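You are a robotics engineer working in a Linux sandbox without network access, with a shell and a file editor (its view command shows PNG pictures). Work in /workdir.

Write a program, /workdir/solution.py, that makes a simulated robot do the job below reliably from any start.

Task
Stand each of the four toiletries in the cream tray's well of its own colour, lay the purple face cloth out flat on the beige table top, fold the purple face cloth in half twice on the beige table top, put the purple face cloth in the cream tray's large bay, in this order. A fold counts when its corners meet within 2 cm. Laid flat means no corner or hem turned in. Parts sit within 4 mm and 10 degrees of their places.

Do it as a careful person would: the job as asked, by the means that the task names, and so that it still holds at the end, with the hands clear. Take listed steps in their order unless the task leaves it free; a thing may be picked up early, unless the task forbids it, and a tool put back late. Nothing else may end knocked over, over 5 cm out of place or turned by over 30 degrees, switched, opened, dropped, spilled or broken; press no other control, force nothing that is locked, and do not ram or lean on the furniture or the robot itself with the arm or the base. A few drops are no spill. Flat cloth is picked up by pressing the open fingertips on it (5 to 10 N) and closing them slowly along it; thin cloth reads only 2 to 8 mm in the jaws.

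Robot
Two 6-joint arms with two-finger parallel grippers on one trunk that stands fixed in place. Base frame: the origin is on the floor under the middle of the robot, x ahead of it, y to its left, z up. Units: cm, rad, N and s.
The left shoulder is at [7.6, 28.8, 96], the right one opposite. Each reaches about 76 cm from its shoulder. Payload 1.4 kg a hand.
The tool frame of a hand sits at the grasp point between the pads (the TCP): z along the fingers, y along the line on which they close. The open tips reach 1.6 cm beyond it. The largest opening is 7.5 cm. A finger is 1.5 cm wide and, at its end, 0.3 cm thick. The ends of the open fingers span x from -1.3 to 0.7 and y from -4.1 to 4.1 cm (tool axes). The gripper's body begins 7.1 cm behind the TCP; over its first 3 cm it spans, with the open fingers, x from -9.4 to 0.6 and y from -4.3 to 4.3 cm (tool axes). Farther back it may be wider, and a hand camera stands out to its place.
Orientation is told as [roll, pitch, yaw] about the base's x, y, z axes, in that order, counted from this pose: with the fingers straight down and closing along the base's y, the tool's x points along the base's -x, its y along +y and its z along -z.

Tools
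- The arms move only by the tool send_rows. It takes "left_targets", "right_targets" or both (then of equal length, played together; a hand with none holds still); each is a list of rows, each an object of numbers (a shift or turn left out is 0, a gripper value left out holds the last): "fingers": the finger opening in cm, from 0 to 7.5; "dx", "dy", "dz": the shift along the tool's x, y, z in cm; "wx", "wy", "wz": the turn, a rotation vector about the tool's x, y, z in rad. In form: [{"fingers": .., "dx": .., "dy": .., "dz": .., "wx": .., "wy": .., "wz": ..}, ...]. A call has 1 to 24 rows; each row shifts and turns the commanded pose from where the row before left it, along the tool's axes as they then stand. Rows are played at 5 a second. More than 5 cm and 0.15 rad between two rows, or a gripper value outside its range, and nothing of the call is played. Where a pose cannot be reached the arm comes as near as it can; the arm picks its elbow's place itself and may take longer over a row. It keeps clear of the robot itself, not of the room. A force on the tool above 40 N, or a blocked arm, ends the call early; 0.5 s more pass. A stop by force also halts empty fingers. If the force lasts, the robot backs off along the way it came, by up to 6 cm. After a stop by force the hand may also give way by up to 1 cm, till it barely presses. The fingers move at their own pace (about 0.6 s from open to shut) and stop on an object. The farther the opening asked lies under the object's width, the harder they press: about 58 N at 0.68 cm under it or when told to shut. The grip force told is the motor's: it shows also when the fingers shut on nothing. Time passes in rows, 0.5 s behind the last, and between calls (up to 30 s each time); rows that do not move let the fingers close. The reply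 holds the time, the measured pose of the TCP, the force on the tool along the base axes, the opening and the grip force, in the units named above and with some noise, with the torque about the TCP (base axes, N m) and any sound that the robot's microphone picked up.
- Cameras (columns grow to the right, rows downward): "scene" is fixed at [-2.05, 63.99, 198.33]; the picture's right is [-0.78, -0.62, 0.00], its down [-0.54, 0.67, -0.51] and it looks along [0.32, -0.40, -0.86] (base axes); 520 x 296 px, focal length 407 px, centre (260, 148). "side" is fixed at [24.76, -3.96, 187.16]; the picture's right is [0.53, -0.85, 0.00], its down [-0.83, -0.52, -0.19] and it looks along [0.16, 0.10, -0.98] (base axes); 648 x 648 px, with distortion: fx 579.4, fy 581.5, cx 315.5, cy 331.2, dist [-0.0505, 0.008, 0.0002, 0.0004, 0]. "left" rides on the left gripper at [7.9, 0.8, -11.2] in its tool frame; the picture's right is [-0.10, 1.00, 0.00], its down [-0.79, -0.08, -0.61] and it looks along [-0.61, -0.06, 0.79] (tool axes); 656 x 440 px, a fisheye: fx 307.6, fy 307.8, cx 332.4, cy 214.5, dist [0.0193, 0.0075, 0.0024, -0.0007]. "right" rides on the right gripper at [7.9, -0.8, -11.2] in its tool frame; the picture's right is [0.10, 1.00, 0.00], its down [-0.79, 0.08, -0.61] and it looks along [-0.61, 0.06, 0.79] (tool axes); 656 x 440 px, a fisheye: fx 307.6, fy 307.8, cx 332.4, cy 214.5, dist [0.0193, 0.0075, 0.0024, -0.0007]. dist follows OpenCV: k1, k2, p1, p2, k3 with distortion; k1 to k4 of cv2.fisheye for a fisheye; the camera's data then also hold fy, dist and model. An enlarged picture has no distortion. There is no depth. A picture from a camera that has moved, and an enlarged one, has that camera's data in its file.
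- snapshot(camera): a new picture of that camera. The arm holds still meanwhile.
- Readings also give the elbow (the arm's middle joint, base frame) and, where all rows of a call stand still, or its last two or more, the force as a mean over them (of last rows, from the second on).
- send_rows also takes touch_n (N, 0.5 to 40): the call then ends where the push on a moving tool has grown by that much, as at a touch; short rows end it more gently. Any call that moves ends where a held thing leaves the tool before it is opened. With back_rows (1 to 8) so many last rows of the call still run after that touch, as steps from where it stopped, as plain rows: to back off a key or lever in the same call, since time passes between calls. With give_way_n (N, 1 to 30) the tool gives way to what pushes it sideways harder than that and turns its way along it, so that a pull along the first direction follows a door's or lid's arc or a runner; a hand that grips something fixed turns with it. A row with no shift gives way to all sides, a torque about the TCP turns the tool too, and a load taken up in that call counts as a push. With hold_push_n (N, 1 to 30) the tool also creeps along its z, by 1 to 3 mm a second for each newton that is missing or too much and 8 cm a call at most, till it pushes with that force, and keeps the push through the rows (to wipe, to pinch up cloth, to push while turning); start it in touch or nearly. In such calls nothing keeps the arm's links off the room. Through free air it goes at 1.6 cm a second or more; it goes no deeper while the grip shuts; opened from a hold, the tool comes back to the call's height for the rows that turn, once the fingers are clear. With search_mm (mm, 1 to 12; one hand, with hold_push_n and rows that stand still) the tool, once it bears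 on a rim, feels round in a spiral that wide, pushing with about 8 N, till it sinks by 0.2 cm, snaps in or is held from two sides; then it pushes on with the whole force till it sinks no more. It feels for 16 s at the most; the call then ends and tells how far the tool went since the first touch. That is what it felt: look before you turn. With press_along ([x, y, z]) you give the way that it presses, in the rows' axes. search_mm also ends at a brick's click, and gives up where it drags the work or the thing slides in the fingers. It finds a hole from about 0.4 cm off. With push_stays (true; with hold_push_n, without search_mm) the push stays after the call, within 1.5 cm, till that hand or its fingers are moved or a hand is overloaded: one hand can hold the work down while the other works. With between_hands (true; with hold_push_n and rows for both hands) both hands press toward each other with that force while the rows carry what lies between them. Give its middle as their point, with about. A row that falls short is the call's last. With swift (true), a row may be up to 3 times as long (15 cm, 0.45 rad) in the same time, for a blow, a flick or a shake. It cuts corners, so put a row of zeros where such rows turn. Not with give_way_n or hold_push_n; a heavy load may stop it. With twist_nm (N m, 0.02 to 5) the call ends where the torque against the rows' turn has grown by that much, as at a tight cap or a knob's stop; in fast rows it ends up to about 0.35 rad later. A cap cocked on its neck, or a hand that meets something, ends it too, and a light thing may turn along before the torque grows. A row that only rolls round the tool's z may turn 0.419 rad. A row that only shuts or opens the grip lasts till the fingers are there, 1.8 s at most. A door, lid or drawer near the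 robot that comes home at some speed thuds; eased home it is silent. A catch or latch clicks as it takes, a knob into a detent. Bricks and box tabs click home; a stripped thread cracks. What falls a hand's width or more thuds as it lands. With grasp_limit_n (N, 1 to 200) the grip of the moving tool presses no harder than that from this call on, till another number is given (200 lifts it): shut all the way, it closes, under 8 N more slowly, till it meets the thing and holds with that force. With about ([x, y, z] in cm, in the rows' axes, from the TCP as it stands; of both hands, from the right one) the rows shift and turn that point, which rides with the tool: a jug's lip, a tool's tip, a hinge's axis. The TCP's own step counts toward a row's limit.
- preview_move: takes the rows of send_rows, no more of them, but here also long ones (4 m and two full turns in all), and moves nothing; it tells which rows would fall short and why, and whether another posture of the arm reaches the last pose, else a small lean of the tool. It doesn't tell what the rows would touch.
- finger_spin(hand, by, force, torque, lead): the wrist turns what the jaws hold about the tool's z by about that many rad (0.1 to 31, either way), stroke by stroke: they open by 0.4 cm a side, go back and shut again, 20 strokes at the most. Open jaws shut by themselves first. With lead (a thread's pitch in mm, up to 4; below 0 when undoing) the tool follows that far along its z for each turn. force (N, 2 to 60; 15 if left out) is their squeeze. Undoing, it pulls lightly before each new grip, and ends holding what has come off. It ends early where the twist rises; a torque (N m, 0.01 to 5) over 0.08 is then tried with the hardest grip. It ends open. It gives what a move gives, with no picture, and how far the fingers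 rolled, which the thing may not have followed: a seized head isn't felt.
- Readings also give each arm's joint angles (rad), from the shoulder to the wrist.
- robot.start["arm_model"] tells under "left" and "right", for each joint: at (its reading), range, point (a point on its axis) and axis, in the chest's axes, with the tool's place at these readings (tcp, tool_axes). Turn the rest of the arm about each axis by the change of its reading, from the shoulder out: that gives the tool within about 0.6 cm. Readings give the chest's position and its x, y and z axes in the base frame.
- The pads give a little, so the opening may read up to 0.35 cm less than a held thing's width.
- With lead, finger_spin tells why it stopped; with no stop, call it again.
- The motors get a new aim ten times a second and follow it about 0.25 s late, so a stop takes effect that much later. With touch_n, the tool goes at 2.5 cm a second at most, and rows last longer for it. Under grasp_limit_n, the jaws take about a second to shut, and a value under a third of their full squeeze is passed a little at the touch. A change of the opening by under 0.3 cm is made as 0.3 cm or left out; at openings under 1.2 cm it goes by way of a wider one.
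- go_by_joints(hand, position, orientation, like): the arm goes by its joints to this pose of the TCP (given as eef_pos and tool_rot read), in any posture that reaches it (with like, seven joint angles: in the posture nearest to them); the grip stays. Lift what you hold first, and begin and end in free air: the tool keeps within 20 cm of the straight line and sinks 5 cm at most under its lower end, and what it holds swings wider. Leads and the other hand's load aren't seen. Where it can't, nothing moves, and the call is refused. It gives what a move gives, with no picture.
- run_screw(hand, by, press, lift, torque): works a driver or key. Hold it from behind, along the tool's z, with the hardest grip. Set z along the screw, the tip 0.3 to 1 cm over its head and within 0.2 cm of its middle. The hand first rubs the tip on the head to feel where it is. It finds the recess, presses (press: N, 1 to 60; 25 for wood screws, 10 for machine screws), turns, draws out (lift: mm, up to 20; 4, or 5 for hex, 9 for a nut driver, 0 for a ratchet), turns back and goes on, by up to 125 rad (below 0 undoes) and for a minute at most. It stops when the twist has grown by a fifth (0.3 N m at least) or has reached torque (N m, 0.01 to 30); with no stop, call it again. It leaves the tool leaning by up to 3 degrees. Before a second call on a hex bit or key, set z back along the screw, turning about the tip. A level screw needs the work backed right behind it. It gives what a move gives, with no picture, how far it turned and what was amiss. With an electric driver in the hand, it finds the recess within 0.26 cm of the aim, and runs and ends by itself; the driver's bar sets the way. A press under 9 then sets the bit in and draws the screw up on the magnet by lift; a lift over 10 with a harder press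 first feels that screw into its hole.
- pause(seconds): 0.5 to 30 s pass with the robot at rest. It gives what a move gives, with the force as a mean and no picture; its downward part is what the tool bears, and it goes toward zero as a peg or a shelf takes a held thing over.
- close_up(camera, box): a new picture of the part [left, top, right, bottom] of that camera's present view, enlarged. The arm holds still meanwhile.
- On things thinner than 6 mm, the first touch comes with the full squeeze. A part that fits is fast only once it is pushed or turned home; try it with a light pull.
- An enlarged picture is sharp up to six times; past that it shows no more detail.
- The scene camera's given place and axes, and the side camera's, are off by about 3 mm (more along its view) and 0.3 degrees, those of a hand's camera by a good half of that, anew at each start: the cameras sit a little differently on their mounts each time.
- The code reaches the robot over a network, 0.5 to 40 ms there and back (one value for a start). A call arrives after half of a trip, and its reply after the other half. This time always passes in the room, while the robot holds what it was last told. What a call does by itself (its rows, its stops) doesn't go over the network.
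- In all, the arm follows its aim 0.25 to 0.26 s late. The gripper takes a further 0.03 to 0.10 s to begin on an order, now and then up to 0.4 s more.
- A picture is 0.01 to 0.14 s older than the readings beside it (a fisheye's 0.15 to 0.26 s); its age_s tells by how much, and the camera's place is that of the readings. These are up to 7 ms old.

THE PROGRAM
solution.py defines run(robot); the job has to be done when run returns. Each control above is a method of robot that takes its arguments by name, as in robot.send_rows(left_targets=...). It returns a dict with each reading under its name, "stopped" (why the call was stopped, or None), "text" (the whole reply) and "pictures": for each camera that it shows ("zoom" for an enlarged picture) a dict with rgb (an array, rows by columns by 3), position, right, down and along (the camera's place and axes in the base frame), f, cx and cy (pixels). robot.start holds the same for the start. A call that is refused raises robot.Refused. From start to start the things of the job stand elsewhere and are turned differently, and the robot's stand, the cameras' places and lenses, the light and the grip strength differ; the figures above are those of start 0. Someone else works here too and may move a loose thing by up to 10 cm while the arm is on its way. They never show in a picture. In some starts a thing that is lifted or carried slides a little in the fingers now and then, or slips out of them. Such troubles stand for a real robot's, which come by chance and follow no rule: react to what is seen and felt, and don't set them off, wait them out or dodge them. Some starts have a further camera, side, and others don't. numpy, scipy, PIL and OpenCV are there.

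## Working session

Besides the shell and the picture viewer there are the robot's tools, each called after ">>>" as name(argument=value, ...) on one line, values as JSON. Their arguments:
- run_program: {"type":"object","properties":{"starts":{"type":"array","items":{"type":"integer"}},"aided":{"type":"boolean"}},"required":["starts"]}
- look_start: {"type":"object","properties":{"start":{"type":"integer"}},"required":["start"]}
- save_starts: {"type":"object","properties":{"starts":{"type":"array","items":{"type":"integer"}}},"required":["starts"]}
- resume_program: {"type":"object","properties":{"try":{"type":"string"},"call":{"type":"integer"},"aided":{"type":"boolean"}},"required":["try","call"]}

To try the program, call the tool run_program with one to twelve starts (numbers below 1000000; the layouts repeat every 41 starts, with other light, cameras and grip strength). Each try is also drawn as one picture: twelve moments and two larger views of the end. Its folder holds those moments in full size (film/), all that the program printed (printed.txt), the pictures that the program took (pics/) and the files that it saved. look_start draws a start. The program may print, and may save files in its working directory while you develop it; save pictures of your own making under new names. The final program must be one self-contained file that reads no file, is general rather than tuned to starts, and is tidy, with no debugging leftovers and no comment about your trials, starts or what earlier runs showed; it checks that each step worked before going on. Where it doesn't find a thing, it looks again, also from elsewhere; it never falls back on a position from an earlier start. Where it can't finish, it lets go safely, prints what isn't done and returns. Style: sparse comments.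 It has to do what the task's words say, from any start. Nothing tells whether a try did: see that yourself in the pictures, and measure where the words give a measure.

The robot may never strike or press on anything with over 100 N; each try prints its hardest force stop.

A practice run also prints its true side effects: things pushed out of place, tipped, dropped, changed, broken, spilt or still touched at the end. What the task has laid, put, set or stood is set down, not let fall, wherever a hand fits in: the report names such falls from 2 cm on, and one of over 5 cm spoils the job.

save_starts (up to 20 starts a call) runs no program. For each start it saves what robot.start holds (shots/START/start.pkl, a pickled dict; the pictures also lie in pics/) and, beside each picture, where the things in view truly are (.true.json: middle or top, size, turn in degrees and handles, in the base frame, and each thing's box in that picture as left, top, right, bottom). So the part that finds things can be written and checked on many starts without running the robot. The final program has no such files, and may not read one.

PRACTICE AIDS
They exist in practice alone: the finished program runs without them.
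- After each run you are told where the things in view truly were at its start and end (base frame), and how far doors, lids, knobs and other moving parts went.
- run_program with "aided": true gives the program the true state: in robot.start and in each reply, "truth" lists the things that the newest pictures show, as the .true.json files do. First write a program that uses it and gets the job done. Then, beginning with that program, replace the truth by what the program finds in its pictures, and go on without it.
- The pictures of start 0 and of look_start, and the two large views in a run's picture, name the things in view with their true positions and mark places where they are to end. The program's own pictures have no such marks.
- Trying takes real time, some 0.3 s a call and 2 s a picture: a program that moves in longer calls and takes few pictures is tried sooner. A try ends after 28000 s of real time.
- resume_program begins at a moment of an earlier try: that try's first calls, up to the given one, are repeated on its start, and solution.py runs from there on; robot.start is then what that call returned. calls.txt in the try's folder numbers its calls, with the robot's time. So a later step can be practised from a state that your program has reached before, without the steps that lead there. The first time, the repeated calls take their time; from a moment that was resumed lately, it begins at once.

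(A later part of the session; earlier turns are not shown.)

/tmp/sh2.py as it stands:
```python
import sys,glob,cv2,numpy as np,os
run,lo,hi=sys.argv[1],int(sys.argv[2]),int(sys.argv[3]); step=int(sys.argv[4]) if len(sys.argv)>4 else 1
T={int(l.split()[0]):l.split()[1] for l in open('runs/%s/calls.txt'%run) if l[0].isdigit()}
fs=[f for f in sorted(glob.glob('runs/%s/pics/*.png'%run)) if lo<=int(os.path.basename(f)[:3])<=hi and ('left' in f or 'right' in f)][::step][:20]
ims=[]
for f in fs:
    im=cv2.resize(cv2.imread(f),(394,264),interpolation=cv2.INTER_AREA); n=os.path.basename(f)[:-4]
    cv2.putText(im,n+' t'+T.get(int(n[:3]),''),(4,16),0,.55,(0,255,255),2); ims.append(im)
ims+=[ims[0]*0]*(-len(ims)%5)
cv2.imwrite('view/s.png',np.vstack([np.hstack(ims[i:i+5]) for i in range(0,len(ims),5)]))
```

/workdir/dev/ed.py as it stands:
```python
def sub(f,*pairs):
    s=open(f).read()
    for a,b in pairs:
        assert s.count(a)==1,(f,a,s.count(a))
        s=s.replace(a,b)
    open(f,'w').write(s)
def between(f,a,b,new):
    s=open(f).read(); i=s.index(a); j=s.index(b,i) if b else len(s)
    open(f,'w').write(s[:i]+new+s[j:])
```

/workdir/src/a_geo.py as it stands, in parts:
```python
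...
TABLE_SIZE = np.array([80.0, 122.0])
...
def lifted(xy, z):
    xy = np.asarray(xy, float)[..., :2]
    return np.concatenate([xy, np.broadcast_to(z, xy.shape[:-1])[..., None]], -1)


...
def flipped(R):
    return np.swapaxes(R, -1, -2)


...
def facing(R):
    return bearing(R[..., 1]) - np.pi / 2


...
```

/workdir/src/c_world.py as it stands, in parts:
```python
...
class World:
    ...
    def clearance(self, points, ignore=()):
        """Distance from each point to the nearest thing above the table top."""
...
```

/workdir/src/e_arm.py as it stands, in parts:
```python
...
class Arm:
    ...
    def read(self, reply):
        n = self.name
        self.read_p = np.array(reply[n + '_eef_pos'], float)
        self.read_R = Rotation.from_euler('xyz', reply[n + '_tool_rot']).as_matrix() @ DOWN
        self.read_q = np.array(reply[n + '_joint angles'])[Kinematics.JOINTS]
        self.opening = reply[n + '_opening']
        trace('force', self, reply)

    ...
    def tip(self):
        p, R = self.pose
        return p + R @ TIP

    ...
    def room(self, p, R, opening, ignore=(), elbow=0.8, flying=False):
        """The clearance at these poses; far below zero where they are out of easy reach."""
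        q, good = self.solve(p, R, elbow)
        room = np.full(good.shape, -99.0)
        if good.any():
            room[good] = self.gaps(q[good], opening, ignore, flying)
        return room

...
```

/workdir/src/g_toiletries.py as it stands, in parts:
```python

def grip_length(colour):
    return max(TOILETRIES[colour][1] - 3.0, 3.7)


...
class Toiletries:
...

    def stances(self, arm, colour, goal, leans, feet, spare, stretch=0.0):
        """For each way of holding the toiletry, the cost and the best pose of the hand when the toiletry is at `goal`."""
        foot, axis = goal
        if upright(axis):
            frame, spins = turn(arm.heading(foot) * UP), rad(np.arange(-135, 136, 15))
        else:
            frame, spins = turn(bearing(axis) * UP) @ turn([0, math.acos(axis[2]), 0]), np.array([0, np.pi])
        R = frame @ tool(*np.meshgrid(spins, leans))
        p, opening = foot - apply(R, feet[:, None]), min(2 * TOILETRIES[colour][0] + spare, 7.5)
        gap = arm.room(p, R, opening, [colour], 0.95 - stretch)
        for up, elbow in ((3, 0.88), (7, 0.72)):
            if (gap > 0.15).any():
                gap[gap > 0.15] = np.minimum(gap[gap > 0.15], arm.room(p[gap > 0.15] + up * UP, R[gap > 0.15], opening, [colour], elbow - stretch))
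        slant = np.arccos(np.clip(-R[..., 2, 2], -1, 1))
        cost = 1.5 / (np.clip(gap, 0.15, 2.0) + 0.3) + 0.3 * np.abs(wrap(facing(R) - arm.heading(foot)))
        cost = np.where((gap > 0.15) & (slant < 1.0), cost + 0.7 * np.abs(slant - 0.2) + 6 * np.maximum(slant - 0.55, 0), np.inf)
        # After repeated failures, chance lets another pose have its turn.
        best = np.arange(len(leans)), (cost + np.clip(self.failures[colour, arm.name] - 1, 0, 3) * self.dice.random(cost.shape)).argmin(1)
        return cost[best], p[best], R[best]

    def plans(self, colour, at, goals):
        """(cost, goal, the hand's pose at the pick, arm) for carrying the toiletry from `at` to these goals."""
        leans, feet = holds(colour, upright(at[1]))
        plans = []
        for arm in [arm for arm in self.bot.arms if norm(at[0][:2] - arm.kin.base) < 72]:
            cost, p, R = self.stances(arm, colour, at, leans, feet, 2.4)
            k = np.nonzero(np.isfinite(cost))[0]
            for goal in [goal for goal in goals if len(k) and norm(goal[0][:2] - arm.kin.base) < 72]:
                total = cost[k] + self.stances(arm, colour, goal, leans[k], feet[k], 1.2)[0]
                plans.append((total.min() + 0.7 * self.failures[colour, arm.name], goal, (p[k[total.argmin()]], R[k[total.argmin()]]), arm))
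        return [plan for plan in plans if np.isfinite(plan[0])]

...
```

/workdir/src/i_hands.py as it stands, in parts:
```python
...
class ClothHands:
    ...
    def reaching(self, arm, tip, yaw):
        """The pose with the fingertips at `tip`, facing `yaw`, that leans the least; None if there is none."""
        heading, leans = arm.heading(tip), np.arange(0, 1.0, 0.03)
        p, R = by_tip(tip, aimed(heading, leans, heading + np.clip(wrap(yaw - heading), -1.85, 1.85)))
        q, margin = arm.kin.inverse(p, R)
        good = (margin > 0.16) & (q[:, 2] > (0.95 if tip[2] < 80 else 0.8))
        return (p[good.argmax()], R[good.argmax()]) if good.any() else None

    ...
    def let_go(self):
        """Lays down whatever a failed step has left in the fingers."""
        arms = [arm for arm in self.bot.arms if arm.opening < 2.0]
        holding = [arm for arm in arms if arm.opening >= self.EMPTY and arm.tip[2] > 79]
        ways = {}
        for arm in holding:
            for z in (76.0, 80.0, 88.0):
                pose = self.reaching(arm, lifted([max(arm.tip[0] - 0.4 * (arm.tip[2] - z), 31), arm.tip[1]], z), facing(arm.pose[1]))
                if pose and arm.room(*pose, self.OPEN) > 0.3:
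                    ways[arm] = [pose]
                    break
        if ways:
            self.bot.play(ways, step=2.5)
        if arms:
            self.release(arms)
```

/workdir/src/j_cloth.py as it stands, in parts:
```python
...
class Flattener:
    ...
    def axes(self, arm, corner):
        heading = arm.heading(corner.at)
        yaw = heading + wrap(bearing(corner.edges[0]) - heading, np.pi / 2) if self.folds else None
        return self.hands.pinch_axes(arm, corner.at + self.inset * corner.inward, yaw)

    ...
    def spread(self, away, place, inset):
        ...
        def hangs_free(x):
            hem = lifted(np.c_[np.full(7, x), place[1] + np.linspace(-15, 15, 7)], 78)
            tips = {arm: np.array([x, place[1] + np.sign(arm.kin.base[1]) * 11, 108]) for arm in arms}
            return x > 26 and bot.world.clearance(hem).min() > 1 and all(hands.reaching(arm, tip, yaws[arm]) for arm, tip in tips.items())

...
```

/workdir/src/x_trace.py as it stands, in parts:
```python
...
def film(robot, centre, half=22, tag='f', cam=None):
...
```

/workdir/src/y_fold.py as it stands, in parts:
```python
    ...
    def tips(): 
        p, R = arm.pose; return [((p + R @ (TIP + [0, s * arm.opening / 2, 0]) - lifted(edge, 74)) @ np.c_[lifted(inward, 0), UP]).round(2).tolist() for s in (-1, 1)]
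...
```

View /workdir/view/s.png

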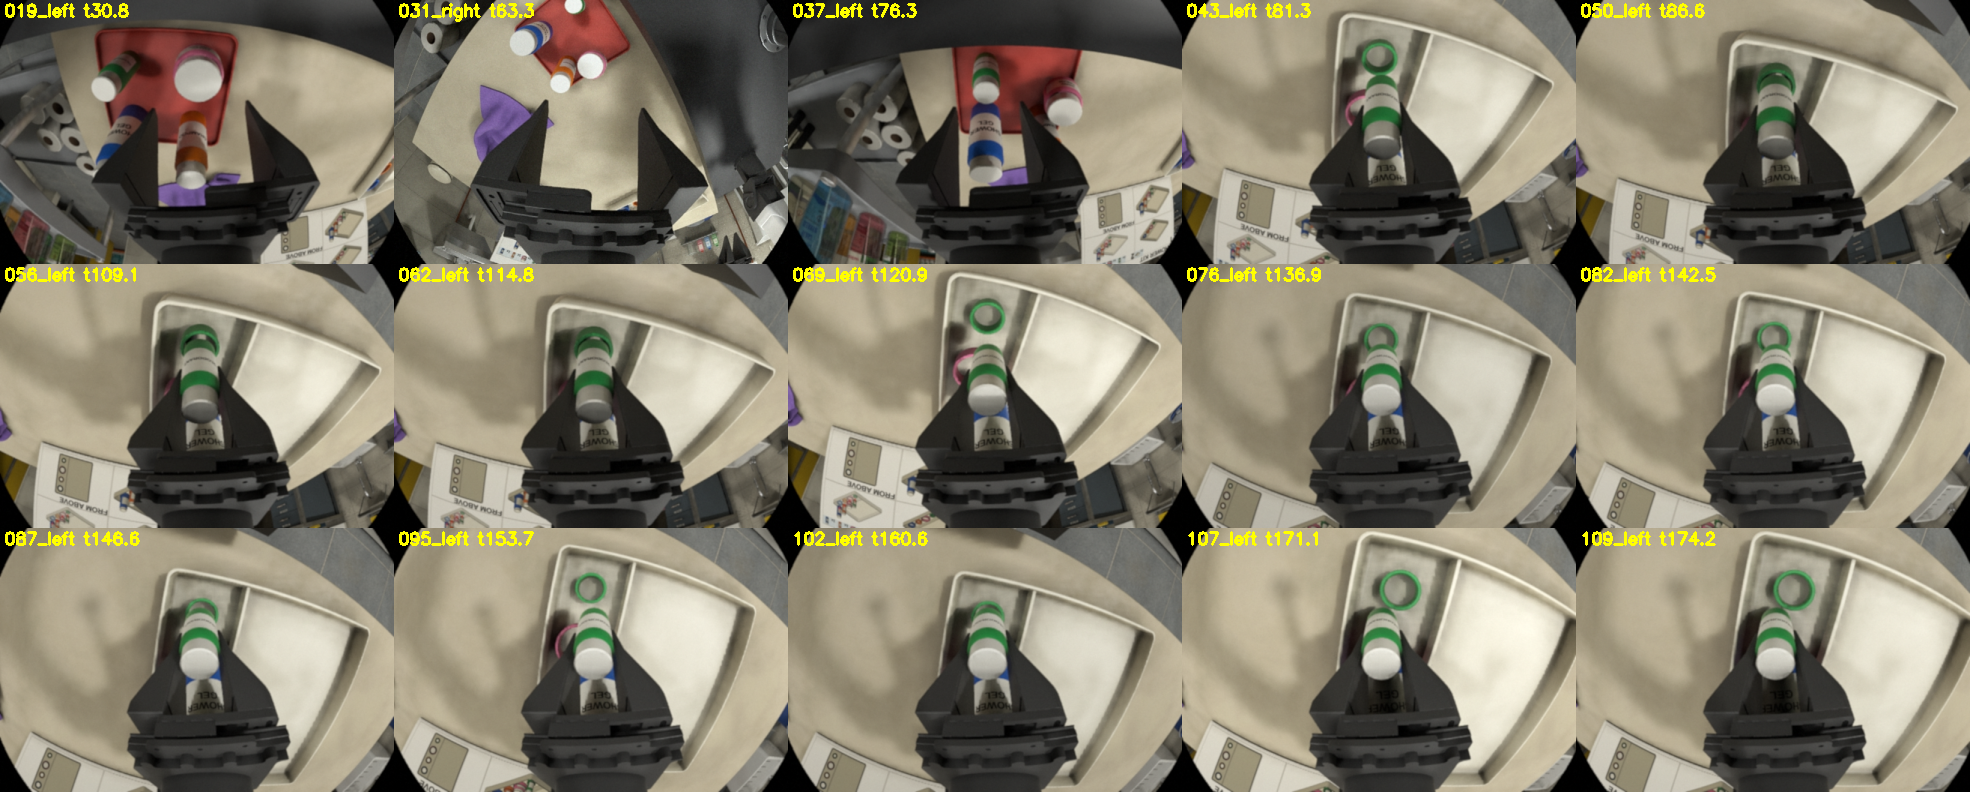

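```bash
cd /workdir; cat src/e_arm.py; cat runs/080_start1013/pics/019_left.json | head -c 700; ls runs/080_start1013/pics | grep png | sed -n 5,60p | tr '\n' ' '
```

```text
def hand_shape(opening):
    """Balls (x, y, z, radius) that cover the hand and the space that its fingers close over, in tool axes."""
    balls = [(x, side * (opening / 2 + 0.08 * back), 1.6 - back, 0.3) for back in (0.3, 1.6, 3.1, 4.6, 6.1, 7.6)
             for x in np.linspace(0.4, -0.9 - 0.5 * back, 2 + int(back / 2.5)) for side in np.linspace(-1, 1, 9 if back < 2 else 3)]
    balls += [(x, y, -8.1, 1.0) for x in np.linspace(-8.4, -0.4, 5) for y in np.linspace(-3.6, 3.6, 5)]
    balls += [(x, y, -11.5, 2.2) for x in (-7.4, -4.4, -1.4) for y in (-4, 0, 4)]
    return np.array(balls + [(-4.1, 0, -15, 4.5), (-4.1, 0, -21, 5), (3.5, 0, -13, 2), (7.9, 0, -11.2, 2.8)])


class Arm:
    """One arm's readings, and where its hand truly is once the joint offsets are allowed for."""
    GIVE = np.array([0, 0.24, 0.17, 0.45, 1.2, 0]) / 1000

    def __init__(self, name, start, world):
        self.name, self.world = name, world
        self.kin = Kinematics(start['arm_model'][name], np.array(start['chest position']))
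        self.slack, self.tint, self.held, self.aim = np.zeros(6), None, None, None
        # The offsets tilt the hand but leave its grasp point true at a pose in the middle of the reach.
        self.middle = self.kin.inverse(lifted(self.kin.base + [33, 0], 90), DOWN)[0]
        p, _, points, axes = self.kin.forward(self.middle)
        self.zeroing, self.middle_sag = np.cross(axes, p - points).T, self.sag(self.middle)
        self.read(start)
        self.mount = self.sight(start['pictures'][name])

    def read(self, reply):
        n = self.name
        self.read_p = np.array(reply[n + '_eef_pos'], float)
        self.read_R = Rotation.from_euler('xyz', reply[n + '_tool_rot']).as_matrix() @ DOWN
        self.read_q = np.array(reply[n + '_joint angles'])[Kinematics.JOINTS]
        self.opening = reply[n + '_opening']
        trace('force', self, reply)

    def sight(self, picture):
        """Two points on the camera's line of sight, in the axes of the tool as it was last read."""
        return (picture['position'] + np.outer([0, 25], picture['along']) - self.read_p) @ self.read_R

    def sag(self, q):
        """How far the hand's weight bends each joint."""
        p, R, points, axes = self.kin.forward(q)
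        return self.GIVE * (np.cross(UP, p + R @ [-2, 0, -13] - points) * axes).sum(1)

    def error(self, q, offsets, slack):
        """The shift and turn from the pose that is read at these joint angles to the true one."""
        true = q + offsets + slack + self.sag(q) - self.middle_sag
        p, R, _, _ = self.kin.forward(np.array([q, true, self.middle, self.middle + offsets]))
        return p[1] - p[0] - (p[3] - p[2]), R[1] @ R[0].T

    def corrected(self, offsets, slack):
        shift, rotation = self.error(self.read_q, offsets, slack)
        return self.read_p + shift, rotation @ self.read_R

    @property
    def pose(self):
        return self.corrected(self.world.offsets(self.name), self.slack)

    @property
    def tip(self):
        p, R = self.pose
        return p + R @ TIP

    def joints(self):
        return self.kin.refine(*self.pose, self.read_q, 3)[0]

    def heading(self, p):
        return bearing(np.asarray(p)[..., :2] - self.kin.base)

    def as_read(self, p, R):
        """What the readings will be when the hand truly has this pose."""
        offsets = self.world.offsets(self.name)
        q, margin = self.kin.inverse(p, R)
        shift, rotation = self.error(q - offsets if margin > -0.5 else self.read_q, offsets, self.slack)
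        return p - shift, rotation.T @ R

    def load(self):
        colour, foot, axis = self.held
        p, R = self.pose
        return colour, p + R @ foot, R @ axis

    def hold(self, colour, foot, axis):
        p, R = self.pose
        self.held = colour, R.T @ (foot - p), R.T @ axis

    def notice_slide(self, opening_before):
        """Fingers that have closed further on their load have slid from its body to its cap."""
        if self.held and self.opening < opening_before - 0.3:
            colour, foot, axis = self.held
            self.held = colour, foot - axis * max(TOILETRIES[colour][1] + 0.5 + foot @ axis, 0), axis
            return True
        return False

    def holds(self):
        """Whether the fingers still have the toiletry, if only by its cap."""
        return self.opening > 2 * TOILETRIES[self.held[0]][0] * CAP_SHARE - 0.5

    def balls(self, q, opening):
        p, R, joints, _ = self.kin.forward(q)
        shape = hand_shape(opening)
        forearm = joints[..., 3:4, :] + (joints[..., 2:3, :] - joints[..., 3:4, :]) * np.linspace(0, 1, 5)[:, None]
        centres = np.concatenate([p[..., None, :] + shape[:, :3] @ flipped(R), forearm], -2)
        return centres, np.r_[shape[:, 3], [4.5] * 5]

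    def solve(self, p, R, elbow):
        """Joint angles for these poses, and which of them are within easy reach."""
        q, margin = self.kin.inverse(p, R)
        read = q - self.world.offsets(self.name)
        free = np.minimum(read - self.kin.range[:, 0], self.kin.range[:, 1] - read).min(-1)
        return q, (np.minimum(margin, free) > 0.04) & (q[..., 2] > elbow)

    def gaps(self, q, opening, ignore=(), flying=False):
        """The clearance of hand and forearm. When `flying`, the fingertips and the load must keep off the table too."""
        centres, radii = self.balls(q, opening)
        gaps = self.world.clearance(centres, ignore) - radii
        gaps = np.where((radii > 0.5) | flying, np.minimum(gaps, centres[..., 2] - radii - TABLE_Z), gaps).min(-1)
        stand = np.maximum(centres[..., 0] - PLATE[0], centres[..., 2] - PLATE[2]) - np.maximum(radii, 1.8)
        gaps = np.where(stand.min(-1) > 1.2, gaps, np.minimum(gaps, -1))
        if flying and self.held:
            p, R = self.kin.forward(q)[:2]
            hull = p[..., None, :] + cylinder(*self.held, 0) @ flipped(R)
            gaps = np.minimum(gaps, np.minimum(self.world.clearance(hull, ignore), hull[..., 2] - TABLE_Z - 1).min(-1))
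        return gaps

    def room(self, p, R, opening, ignore=(), elbow=0.8, flying=False):
        """The clearance at these poses; far below zero where they are out of easy reach."""
        q, good = self.solve(p, R, elbow)
        room = np.full(good.shape, -99.0)
        if good.any():
            room[good] = self.gaps(q[good], opening, ignore, flying)
        return room

    def column(self, q, levels):
        """Joint angles that raise the hand from `q` to each level, drawn in and leaned out only as the reach demands."""
        p, R = self.kin.forward(q)[:2]
        pull, lean = (a.ravel() for a in np.meshgrid([0, 0.7, 1.5, 2.5, 4, 6, 8, 11, 14, 18], rad([0, 6, 14, 25])))
        out = lifted(toward(self.heading(p)), 0)
        raised, good = self.solve(lifted(p - pull[:, None] * out, 0) + levels[:, None, None] * UP,
                                  turn(lean[:, None] * np.cross(out, UP)) @ R, 0.7)
        best = np.where(good, pull + 25 * lean, np.inf).argmin(1)
        column = [q]
        for k, level in enumerate(levels):
            column.append(raised[k, best[k]] if level > p[2] + 0.3 and good[k].any() else column[-1])
        return np.array(column[1:])

    def route(self, p, R, opening, step):
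        """Poses that lead to the goal as low as there is room for; None if every way is blocked."""
        goal, margin = self.kin.inverse(p, R)
        if margin < -0.05:
            return None
        levels = min(self.pose[0][2], p[2]) + np.array([0, 1.2, 2.5, 4, 5.5, 7.5, 9.5, 12, 14.5, 17, 20, 23])
        ends = [self.column(q, np.minimum(levels, 103)) for q in (self.joints(), goal)]
        tucked = [np.tile(self.kin.inverse(lifted(self.kin.base + 15 * toward(a), 99), tool(a))[0], (len(levels), 1))
                  for a in (self.heading(self.pose[0]), self.heading(p), self.heading(p) - 0.5 * np.sign(self.kin.base[1]))]
        for detour in ([], tucked[:2], tucked[::2]):
            stops = ends[:1] + detour + ends[1:]
            grid = np.concatenate([np.linspace(a, b, 2 + int(np.abs(b - a).max() / 0.035))[:-1] for a, b in zip(stops, stops[1:])] + [ends[1][None]])
            places, axes = self.kin.forward(grid)[:2]
            way = cheapest_way(places, self.gaps(grid, opening, flying=True), 0.04 if self.held else 0.004)
            if way:
                return thinned([(places[node], axes[node]) for node in way[:-1]] + [(p, R)], step)
        return None


def cheapest_way(places, gaps, dread):
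    """Nodes (stage, level) through a grid of hand places, from the foot of its first column to the foot of its last."""
    risk = np.maximum(2.6 - gaps, 0) ** 2 + dread * (places[..., 2] - TABLE_Z) + 1e6 * (gaps < 0.25)
    climb = [0.25 * (places[i, :, 2] - places[i, 0, 2]) + np.cumsum(np.maximum(min(gaps[i, 0], 0.5) - 0.3 - gaps[i], 0)) * fear
             for i, fear in ((0, 100), (-1, 1e6))]
    total, came = climb[0] + np.minimum(risk[0], 30), []
    levels = np.arange(len(total))
    for stage in risk[1:]:
        options = total + np.where(np.abs(levels[:, None] - levels) > 1, np.inf, 0.15 * np.abs(levels[:, None] - levels))
        came.append(options.argmin(1))
        total = options.min(1) + stage
    total += climb[1]
    if total.min() > 1e5:
        return None
    way = [total.argmin()]
    for before in came[::-1]:
        way.insert(0, before[way[0]])
    return [(0, k) for k in range(way[0])] + list(enumerate(way)) + [(len(came), k) for k in range(way[-1] - 1, -1, -1)]


def rows_between(a, b, step):
    return max(norm(b[0] - a[0]) / step, norm(rotvec(a[1].T @ b[1])) / 0.14)


def thinned(poses, step):
    """Leaves out the poses that one straight row passes anyway."""
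    kept = poses[:1]
    for pose, following in zip(poses[1:], poses[2:]):
        stray = norm(np.cross(pose[0] - kept[-1][0], unit(following[0] - kept[-1][0])))
        if rows_between(kept[-1], following, step) > 0.97 or stray > 0.4:
            kept.append(pose)
    return kept[1:] + poses[-1:]
{"position": [14.12, -9.99, 94.45], "right": [-0.0396, 0.9976, -0.0564], "down": [0.7513, 0.067, 0.6565], "along": [0.6587, -0.0164, -0.7523], "f": 307.6, "cx": 332.4, "cy": 214.5, "fy": 307.8, "dist": [0.0193, 0.0075, 0.0024, -0.0007], "model": "fisheye", "age_s": 0.187}003_left.png 004_right.png 007_left.png 008_right.png 011_left.png 012_right.png 014_left.png 015_right.png 019_left.png 031_right.png 037_left.png 043_left.png 050_left.png 056_left.png 062_left.png 069_left.png 076_left.png 082_left.png 087_left.png 095_left.png 102_left.png 107_left.png 109_left.png 115_left.png 122_left.png 124_left.png 126_left.png 129_left.png 131_left.png 133_left.png 136_left.png 138_left.png 147_left.png 153_left.png 158_left.png 164_left.png 170_left.png 173_left.png 176_right.png 181_left.png 189_right.png 194_left.png 199_right.png 201_right.png 204_left.png 206_left.png 209_left.png 212_right.png 214_left.png 217_left.png 221_left.png 225_right.png 228_left.png 232_right.png 237_left.png 240_right.png 
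```

```bash
cd /workdir; python3 /tmp/sh2.py 080_start1013 110 215
```

```text
(no output)
```

View /workdir/view/s.png

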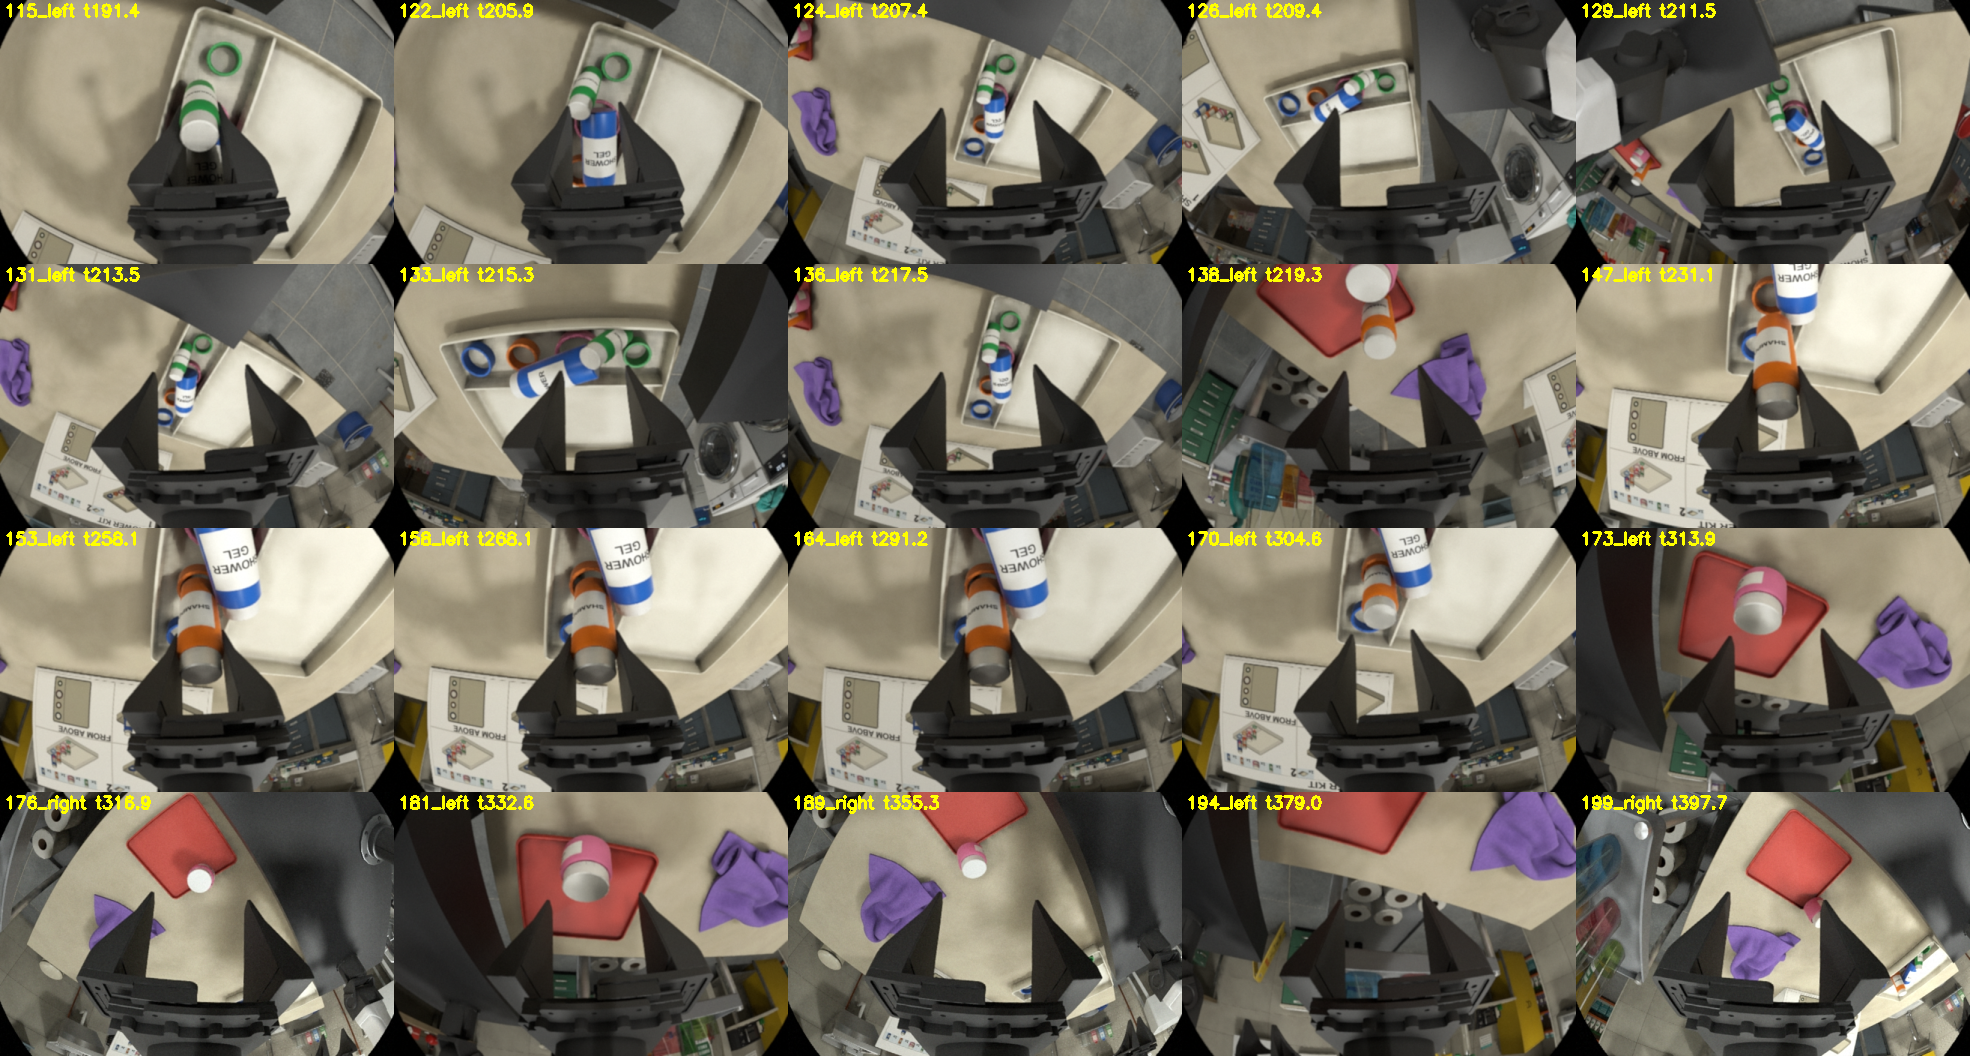

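```bash
cd /workdir; sed -n 12,80p dev/fake.py | cut -c1-260; grep -n "def clearance" -A28 src/c_world.py; ls runs/080_start1025/film
```

```text
        for n,a in s.A.items():
            rows=k.get(n+'_targets')
            if not rows:continue
            assert len(rows)<=24
            a.read(s.r);p,R=a.read_p,a.read_R
            for r in rows:
                d=np.array([r.get(x,0.) for x in('dx','dy','dz')]);w=np.array([r.get(x,0.) for x in('wx','wy','wz')]);assert norm(d)<=5 and norm(w)<=.15
                p=p+R@d;R=R@turn(w)
                if 'fingers' in r:s.r[n+'_opening']=r['fingers']
            q,m=a.kin.inverse(p,R);assert m>-.02,(n,p,m)
            s.r[n+'_eef_pos']=p;s.r[n+'_tool_rot']=Rotation.from_matrix(R@DOWN).as_euler('xyz');s.r[n+'_joint angles']=np.insert(q,2,0);L=len(rows)
        s.t+=L*.2+.5;s.n+=1;return s.r
def setup(k):
    rb=Fake(k);bot=Bot(rb);W=bot.world;l=LL[k%41];W.put('table',[*l['table'][:2],0]);W.put('kit',[*l['tray'][:2],rad(l['tray'][2])]);W.put('red',[*l['red'][:2],rad(l['red'][2])])
    W.leaflet=np.r_[l['leaf'][:2],rad(l['leaf'][2])];red=W.pose('red')
    for c,o in zip(('blue','orange','pink','green'),((4,4),(-4,4),(-4,-4),(4,-4))): W.loose[c]=lifted(placed(red,o),74.4),UP
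    play=bot.play
    def unpressed(*a,**k):k['press']=False;return play(*a,**k)
    bot.play=unpressed
    return rb,bot,l
class V:confirms={'kit','red'}
if __name__=='__main__':
  for k in map(int,sys.argv[1:]) if sys.argv[1:] else range(41):
    rb,bot,l=setup(k);W=bot.world;job=Toiletries(bot);job.note=lambda v:None;bot.look=lambda a:V;job.measure=lambda *a:None;job.has_slid=lambda *a:False;t0=time.time()
    C=np.array(l['cloth'])[:,:2];job.cloth=np.array([a+(b-a)*t for a in C for b in C for t in(0,.25,.5)])
    find_toiletry=lambda v,c,w,f,r,ly:w.loose[c];is_seated=lambda *a:True;find_leaflet=lambda *a:W.leaflet
    g0=bot.grip
    def grip(arms,o,rest=1):
        g0(arms,o,rest)
        if rest==3: arms[0].opening=rb.r[arms[0].name+'_opening']=(o+.9)/CAP_SHARE-.1
    bot.grip=grip;out=[]
    def trace(kind,b,*a):
        if kind=='carry':out.append(a[0][0]+a[1][0].upper()+'%d'%a[4]+('' if norm(a[2]-W.seat(a[0]))<1 else str(a[2][:2].astype(int))))
        if kind=='trouble':out.append('TROUBLE '+str(a[0]))
    try:
        job.survey()
        for _ in range(10):
            if job.step():break
        bot.park(*bot.arms)
    except Trouble as e: out.append('TROUBLE '+str(e))
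    print(k,' '.join(out),round(rb.t),rb.n,'%.0fs'%(time.time()-t0),flush=True)
178:    def clearance(self, points, ignore=()):
179-        """Distance from each point to the nearest thing above the table top."""
180-        xy, z = points[..., :2], points[..., 2]
181-
182-        def prism(aside, top):
183-            return norm(np.maximum(np.stack([aside, z - top], -1), 0)) + np.minimum(np.maximum(aside, z - top), 0)
184-
185-        gaps = [prism(xy[..., 0] - PLATE[0], PLATE[2]), self.from_leaflet(xy, z)]
186-        beside = within(self.pose('table'), xy) + TABLE_SIZE / 2
187-        gaps += [prism(np.maximum(beside[..., 1] + 5, 8 - beside[..., 0]), 88), prism(np.maximum(beside[..., 1] + 11, 17.5 - beside[..., 0]), 114)]
188-        if 'kit' in self.known:
189-            local = within(self.pose('kit'), xy)
190-            walls = np.minimum(np.abs(box_distance(local, KIT_HALF - 0.15)), box_distance(local - [5.75, 0], [0, KIT_HALF[1]]))
191-            gaps.append(prism(walls - 0.15, RIM_Z))
192-        if 'red' in self.known and 'red' not in ignore:
193-            gaps.append(prism(box_distance(within(self.pose('red'), xy), RED_HALF), 75.2))
194-        for colour, (foot, axis) in self.toiletries().items():
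195-            if colour not in ignore:
196-                (r, h, _), along = TOILETRIES[colour], (points - foot) @ axis
197-                gaps.append(box_distance(np.stack([norm(points - foot - along[..., None] * axis), along - h / 2], -1), [r, h / 2]) - self.berth)
198-        return np.min(gaps, 0)
199-
200-    def search(self, view, name):
201-        corner = self.pose('table')[:2] - TABLE_SIZE / 2
202-        grid = corner + np.stack(np.mgrid[0:66:0.25, 0:121:0.25], -1)
203-        near = (norm(grid - view.origin[:2]) < 42)
204-
205-        def flat(image, z):
206-            return np.nan_to_num(view.at(image, lifted(grid, z))) * near
00_0s.png
01_40s.png
02_69s.png
03_107s.png
04_155s.png
05_227s.png
06_285s.png
07_395s.png
08_548s.png
09_714s.png
10_794s.png
11_894s.png
```

View /workdir/runs/080_start1025/film.png

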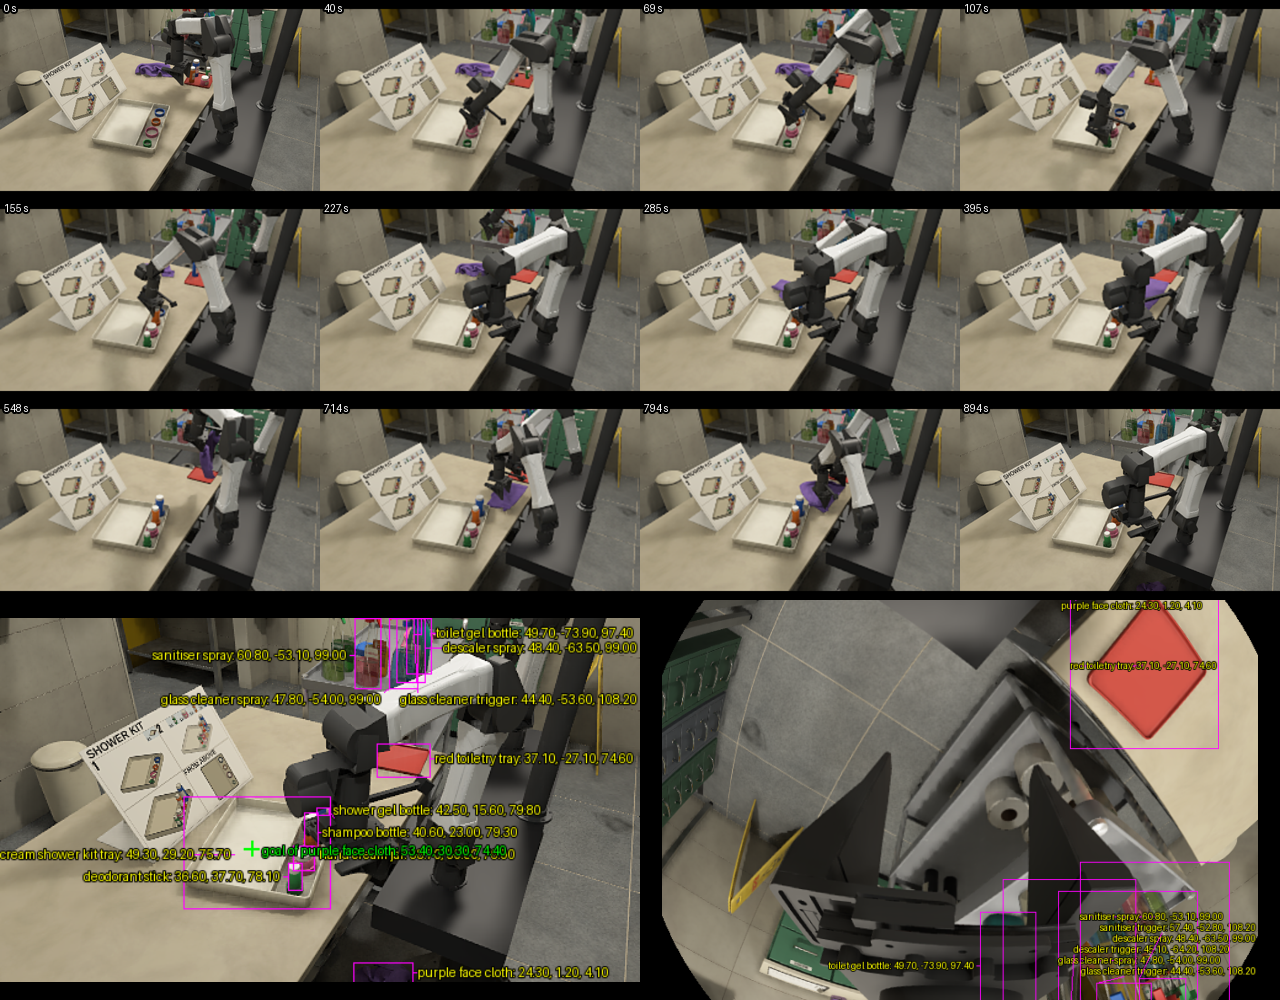

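```bash
cd /workdir; nproc; cat > /tmp/e3.py <<'EOF'
exec(open('dev/ed.py').read())
sub('src/i_hands.py', ('''        """Lays down whatever a failed step has left in the fingers."""
        arms = [arm for arm in self.bot.arms if arm.opening < 2.0]
        holding = [arm for arm in arms if arm.opening >= self.EMPTY and arm.tip[2] > 79]
        ways = {}
        for arm in holding:
            for z in (76.0, 80.0, 88.0):
                pose = self.reaching(arm, lifted([max(arm.tip[0] - 0.4 * (arm.tip[2] - z), 31), arm.tip[1]], z), facing(arm.pose[1]))
                if pose and arm.room(*pose, self.OPEN) > 0.3:
                    ways[arm] = [pose]
                    break
''', '''        """Lays down whatever a failed step has left in the fingers, well inside the table's edge."""
        arms = [arm for arm in self.bot.arms if arm.opening < 2.0]
        inside, ways = max(self.world.near_edge() + 17, 35), {}
        for arm in [arm for arm in arms if arm.opening > 0.08 and arm.tip[2] > 79]:
            x, y, height = arm.tip
            for z in (76.0, 80.0, 88.0):
                stops = np.array([[max(x, inside), y, max(height, z)], [max(x - 0.4 * (height - z), inside), y, z]])
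                over, down = (self.reaching(arm, stop, facing(arm.pose[1])) for stop in stops)
                if down and arm.room(*down, self.OPEN) > 0.3:
                    ways[arm] = [over, down] if over and x < inside and arm.room(*over, self.OPEN) > 0.3 else [down]
                    break
'''))
sub('src/j_cloth.py', ("return x > 26 and bot.world.clearance(hem).min() > 1 and all(hands.reaching(arm, tip, yaws[arm]) for arm, tip in tips.items())",
 "over_table = x > max(26, bot.world.near_edge() + 7.5) and bot.world.clearance(hem).min() > 1\n            return over_table and all(hands.reaching(arm, tip, yaws[arm]) for arm, tip in tips.items())"))
sub('src/c_world.py', ("    def clearance(self, points, ignore=()):", "    def near_edge(self):\n        return self.pose('table')[0] - TABLE_SIZE[0] / 2\n\n    def clearance(self, points, ignore=()):"))
EOF
python3 /tmp/e3.py; cd dev; export OMP_NUM_THREADS=1; sed "s|if kind=='carry':out.append(|if kind=='carry':GAP(bot,a,out);out.append(|" fake.py | sed "s|^if __name__=='__main__':|def GAP(bot,a,out):\n    import inspect\n    g=inspect.currentframe().f_back.f_back.f_locals['grasp'];arm=getattr(bot,a[1]);q=arm.kin.inverse(*g)[0];c,r=arm.balls(q,min(2*TOILETRIES[a[0]][0]+2.4,7.5));d=bot.world.clearance(c,[a[0]])-r;out.append('(%.1f b%.1f)'%(d.min(),d[r==1.0].min()))\nif __name__=='__main__':|" > /tmp/fakegap.py; time (seq 0 40 | xargs -P $(nproc) -n 2 python3 /tmp/fakegap.py 2>&1 | sort -n | cut -c1-170)
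```

```text
2
0 (1.3 b3.7) pL34 (1.9 b2.5) gR15[35  0] (8.1 b10.6) gL9 (2.2 b3.6) oR10[35 -6] (10.3 b14.1) oL9 (5.5 b8.6) bR34 156 79 8s
1 (1.2 b1.7) pL9 (1.9 b1.9) gL9 (2.3 b4.5) oL15 (5.4 b12.4) bL15 120 59 3s
2 (1.3 b2.0) pL9 (2.0 b2.5) gL29 (3.2 b4.7) oL15 (5.5 b13.3) bL29 119 56 3s
3 (1.2 b2.4) pL15 (1.9 b1.9) gL9 (1.9 b4.1) oL15 (5.5 b7.8) bL24 126 59 3s
4 (1.2 b2.9) pL20 (2.0 b3.6) gL34 (2.6 b5.8) oL29 (5.4 b9.2) bR10[35  0] (10.0 b14.5) bL10 136 69 5s
5 (1.2 b2.8) pL20 (2.0 b3.2) gL34 (3.1 b6.1) oL29 (5.5 b8.1) bR9[35  0] (9.3 b13.8) bL15 136 67 5s
6 (1.8 b1.8) gR9[35  0] (8.8 b13.8) gL10 (2.1 b3.6) oR9[35  0] (9.7 b14.2) oL10 (1.2 b3.3) pR10[35  0] (8.7 b13.7) pL10 (5.5 b11.1) bR9[35  6] (8.6 b14.2) bL15 190 98 17s
7 (1.3 b1.9) pL10 (1.9 b2.1) gL20 (2.6 b4.1) oL9 (5.5 b13.6) bL25 119 56 3s
8 (1.2 b2.5) pL15 (2.0 b2.5) gL25 (2.4 b5.3) oL24 (5.5 b10.3) bR9[35  6] (9.6 b14.7) bL10 138 69 5s
9 (1.3 b1.8) pL10 (1.9 b1.9) gL9 (2.0 b4.5) oL15 (5.5 b13.3) bL29 120 59 3s
10 (2.0 b3.2) gR34 (2.2 b3.8) oR9[35  0] (9.7 b14.2) oL10 (1.3 b4.0) pR10[35  0] (8.7 b13.7) pL10 (5.4 b11.6) bR9[35  6] (8.6 b13.4) bL15 171 86 17s
11 (1.3 b4.3) pL34 (1.7 b1.7) gR9[35  6] (6.6 b12.9) gL20 (2.0 b3.6) oR9[35  6] (6.4 b12.8) oL24 (5.5 b7.3) bR9[35  6] (6.8 b13.1) bL24 183 90 11s
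12 (1.3 b1.7) pL10 (1.9 b2.3) gL20 (1.9 b4.4) oL15 (5.5 b9.5) bL30 134 63 5s
13 (2.0 b3.7) gR29 (2.1 b3.6) oR9[41 -3] (12.7 b16.3) oL10 (1.2 b3.2) pR9[41 -3] (10.1 b14.4) pL10 (5.5 b10.3) bR10[35  0] (7.6 b12.7) bL24 168 85 20s
14 (1.3 b2.8) pR29 (1.9 b2.9) gR20 (2.2 b3.4) oR34 (5.5 b14.1) bR9[32  3] (7.7 b11.7) bL9 120 64 6s
15 (1.2 b1.8) pL9 (1.1 b1.1) gL4 (2.2 b4.5) oL15 (5.4 b9.9) bL20 115 57 5s
16 (1.2 b1.7) pL9 (1.9 b2.1) gL15 (1.9 b4.1) oL9 (5.5 b10.6) bL24 120 58 5s
17 (1.2 b1.7) pL9 (1.9 b2.3) gL20 (1.9 b4.1) oL10 (5.5 b9.4) bL24 125 59 5s
18 (1.3 b3.2) pL24 (2.8 b6.5) oL35 (1.4 b1.6) gR9[35  6] (7.3 b13.3) gL15 (5.4 b11.3) bR9[35  6] (7.7 b13.6) bL20 161 78 12s
19 (1.3 b1.7) pL9 (1.9 b2.1) gL15 (1.9 b4.1) oL10 (5.5 b10.2) bL24 130 61 4s
20 (1.2 b2.4) pL15 (2.0 b2.9) gL24 (1.9 b4.8) oL20 (5.5 b13.0) bL34 116 57 3s
21 (1.2 b1.7) pL9 (1.9 b1.9) gL9 (2.6 b5.0) oL20 (5.5 b12.5) bL39 126 61 6s
22 (1.2 b1.8) pL9 (1.9 b2.1) gL15 (2.1 b4.5) oL15 (5.5 b11.9) bL24 121 59 3s
23 (1.2 b2.4) pL15 (1.8 b2.5) gL20 (2.1 b4.5) oL15 (5.5 b11.3) bL29 124 59 5s
24 (1.3 b2.2) pL9 (1.9 b2.2) gL20 (2.3 b4.1) oL9 (5.5 b10.5) bL24 131 62 4s
25 (1.3 b3.3) pL34 (1.9 b2.3) gR15[35  6] (7.7 b10.4) gL10 (2.2 b3.7) oR9[35  6] (7.7 b12.5) oL10 (5.5 b9.6) bR10[35  6] (7.8 b13.4) bL10 175 89 12s
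26 (1.3 b3.5) pL29 (1.9 b2.5) gR14[41  3] (8.4 b10.8) gL10 (3.0 b6.6) oL34 (5.5 b10.6) bR34 144 72 8s
27 (1.3 b3.7) pL29 (1.8 b2.4) gL20 (2.5 b6.7) oL39 (5.4 b11.6) bL50 122 58 9s
28 (1.9 b4.1) gR29 (2.2 b3.9) oR9[35 -6] (10.3 b14.1) oL9 (1.2 b1.7) pR9[41  0] (8.4 b11.8) pL9 (5.5 b5.9) bR10[35 -6] (8.4 b13.0) bL24 174 86 17s
29 (0.9 b0.9) pL0 (0.9 b1.1) gL4 (2.1 b4.5) oL15 (5.4 b9.2) bL20 119 58 5s
30 (1.3 b1.8) pL9 (2.0 b2.9) gL29 (2.5 b5.0) oL20 (3.2 b10.5) bR34 130 62 6s
31 (1.3 b3.2) pL24 (1.8 b1.8) gR9[35  0] (8.0 b8.0) gL10 (2.8 b6.4) oL34 (5.5 b10.2) bR9[35  6] (5.4 b11.9) bL34 161 76 12s
32 (1.2 b2.8) pL20 (2.0 b3.4) gL34 (2.9 b5.9) oL30 (5.5 b8.2) bR9[35  6] (9.6 b14.7) bL10 144 70 9s
33 (1.2 b2.6) pL15 (2.0 b3.6) gL34 (2.7 b5.9) oL29 (5.5 b8.3) bR9[35  0] (10.2 b14.5) bL9 149 72 9s
34 (1.2 b1.7) pL9 (1.0 b1.0) gL0 (1.9 b4.1) oL9 (5.5 b10.1) bL25 122 59 4s
35 (1.3 b4.0) pL29 (2.1 b3.7) oR9[35  0] (9.7 b14.2) oL10 (1.8 b1.8) gR9[35  0] (9.7 b14.3) gL5 (5.5 b12.7) bR9[35  0] (10.2 b14.5) bL10 174 88 19s
36 (2.0 b3.4) gR29 (2.2 b3.7) oR10[41  3] (9.2 b12.5) oL10 (1.2 b2.1) pR9[35  3] (7.3 b10.1) pL9 (5.5 b9.6) bR9[35  3] (7.2 b11.4) bL24 172 86 22s
37 (1.2 b2.5) pL15 (2.0 b2.8) gL34 (3.4 b5.3) oL20 (5.5 b14.1) bR9[35  6] (9.6 b14.7) bL9 142 68 7s
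38 (1.2 b2.4) pL15 (2.0 b3.4) gL29 (2.3 b5.4) oL29 (5.5 b8.6) bR9[35  6] (9.6 b14.7) bL10 138 68 7s
39 (0.9 b0.9) pL0 (1.9 b1.9) gL20 (2.2 b4.1) oL9 (5.5 b9.6) bL24 126 60 3s
40 (1.3 b3.5) pL29 (2.1 b3.6) oR9[35 -6] (9.6 b14.0) oL9 (5.5 b9.2) bR9[35 -6] (9.9 b14.4) bL9 (2.0 b8.7) gR9[35 -6] (7.4 b11.9) gL29 172 86 21s
real	5m51.149s
user	5m41.466s
sys	0m6.439s
```

```bash
cd /workdir; cat > /tmp/e4.py <<'EOF'
exec(open('dev/ed.py').read())
sub('src/g_toiletries.py', ("""            cost, p, R = self.stances(arm, colour, at, leans, feet, 2.4)
""", """            cost, p, R = self.stances(arm, colour, at, leans, feet, 2.4, headroom=1.4)
"""), ("def stances(self, arm, colour, goal, leans, feet, spare, stretch=0.0):", "def stances(self, arm, colour, goal, leans, feet, spare, stretch=0.0, headroom=0.0):"),
("""        for up, elbow in ((3, 0.88), (7, 0.72)):
""", """        if headroom:
            gap[self.world.clearance(p[..., None, :] + RUNNERS @ flipped(R), [colour]).min(-1) < headroom] = -1
        for up, elbow in ((3, 0.88), (7, 0.72)):
"""), ("""

def grip_length(colour):""", """

# The underside of the fingers' runners, in tool axes. It closes on a neighbour's cap that comes too near.
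RUNNERS = np.array([(x, y, -7.1) for x in (-9.4, -7.5, -5.5) for y in (-2, 0, 2)])


def grip_length(colour):"""))
EOF
python3 /tmp/e4.py; head -8 src/g_toiletries.py; cd dev; export OMP_NUM_THREADS=1; time (echo 29 15 34 39 | xargs -P 2 -n 2 timeout 100 python3 /tmp/fakegap.py 2>&1 | sort -n | cut -c1-190)
```

```text
# The underside of the fingers' runners, in tool axes. It closes on a neighbour's cap that comes too near.
RUNNERS = np.array([(x, y, -7.1) for x in (-9.4, -7.5, -5.5) for y in (-2, 0, 2)])


def grip_length(colour):
    return max(TOILETRIES[colour][1] - 3.0, 3.7)
15 (1.2 b1.8) pL9 (1.2 b1.2) gL0 (2.2 b4.5) oL15 (5.4 b9.9) bL20 115 57 4s
29 (2.1 b4.5) oL15 (1.3 b2.7) pL0 (3.3 b7.6) bL20 (2.0 b3.7) gL0 121 59 6s
34 (1.2 b1.7) pL9 (1.0 b1.0) gL0 (1.9 b4.1) oL9 (5.5 b10.1) bL25 122 59 4s
39 (0.9 b0.9) pL29 (1.9 b1.9) gL20 (2.2 b4.1) oL9 (5.5 b9.6) bL24 132 62 4s
real	0m11.453s
user	0m19.914s
sys	0m0.552s
```

```bash
cd /workdir; python3 - <<'EOF'
import cv2,glob,numpy as np,os
ims=[]
for s in (1007,1010,1019,1034,1001,1004,1016,1022,1028,1031):
    im=cv2.imread('runs/080_start%d/film.png'%s)[600:1000,:640]
    fs=sorted(glob.glob('runs/080_start%d/pics/*_left.png'%s))
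    best=None
    for f in fs[-6:]:
        a=cv2.imread(f); h=cv2.cvtColor(a,cv2.COLOR_BGR2HSV); m=((h[...,0]>118)&(h[...,0]<145)&(h[...,1]>70)).astype(np.uint8)
        n,l,st,c=cv2.connectedComponentsWithStats(m)
        if n>1:
            k=1+st[1:,4].argmax()
            if best is None or st[k,4]>0.7*best[0]: best=(st[k,4],a,c[k])
    _,a,c=best; a=cv2.copyMakeBorder(a,150,150,150,150,0); x,y=c.astype(int)+150
    im=cv2.resize(a[y-125:y+125,x-125:x+125],(375,375)); cv2.putText(im,str(s),(4,20),0,.7,(0,255,255),2); ims.append(im)
cv2.imwrite('view/s.png',np.vstack([np.hstack(ims[:5]),np.hstack(ims[5:])]))
EOF
```

```text
(no output)
```

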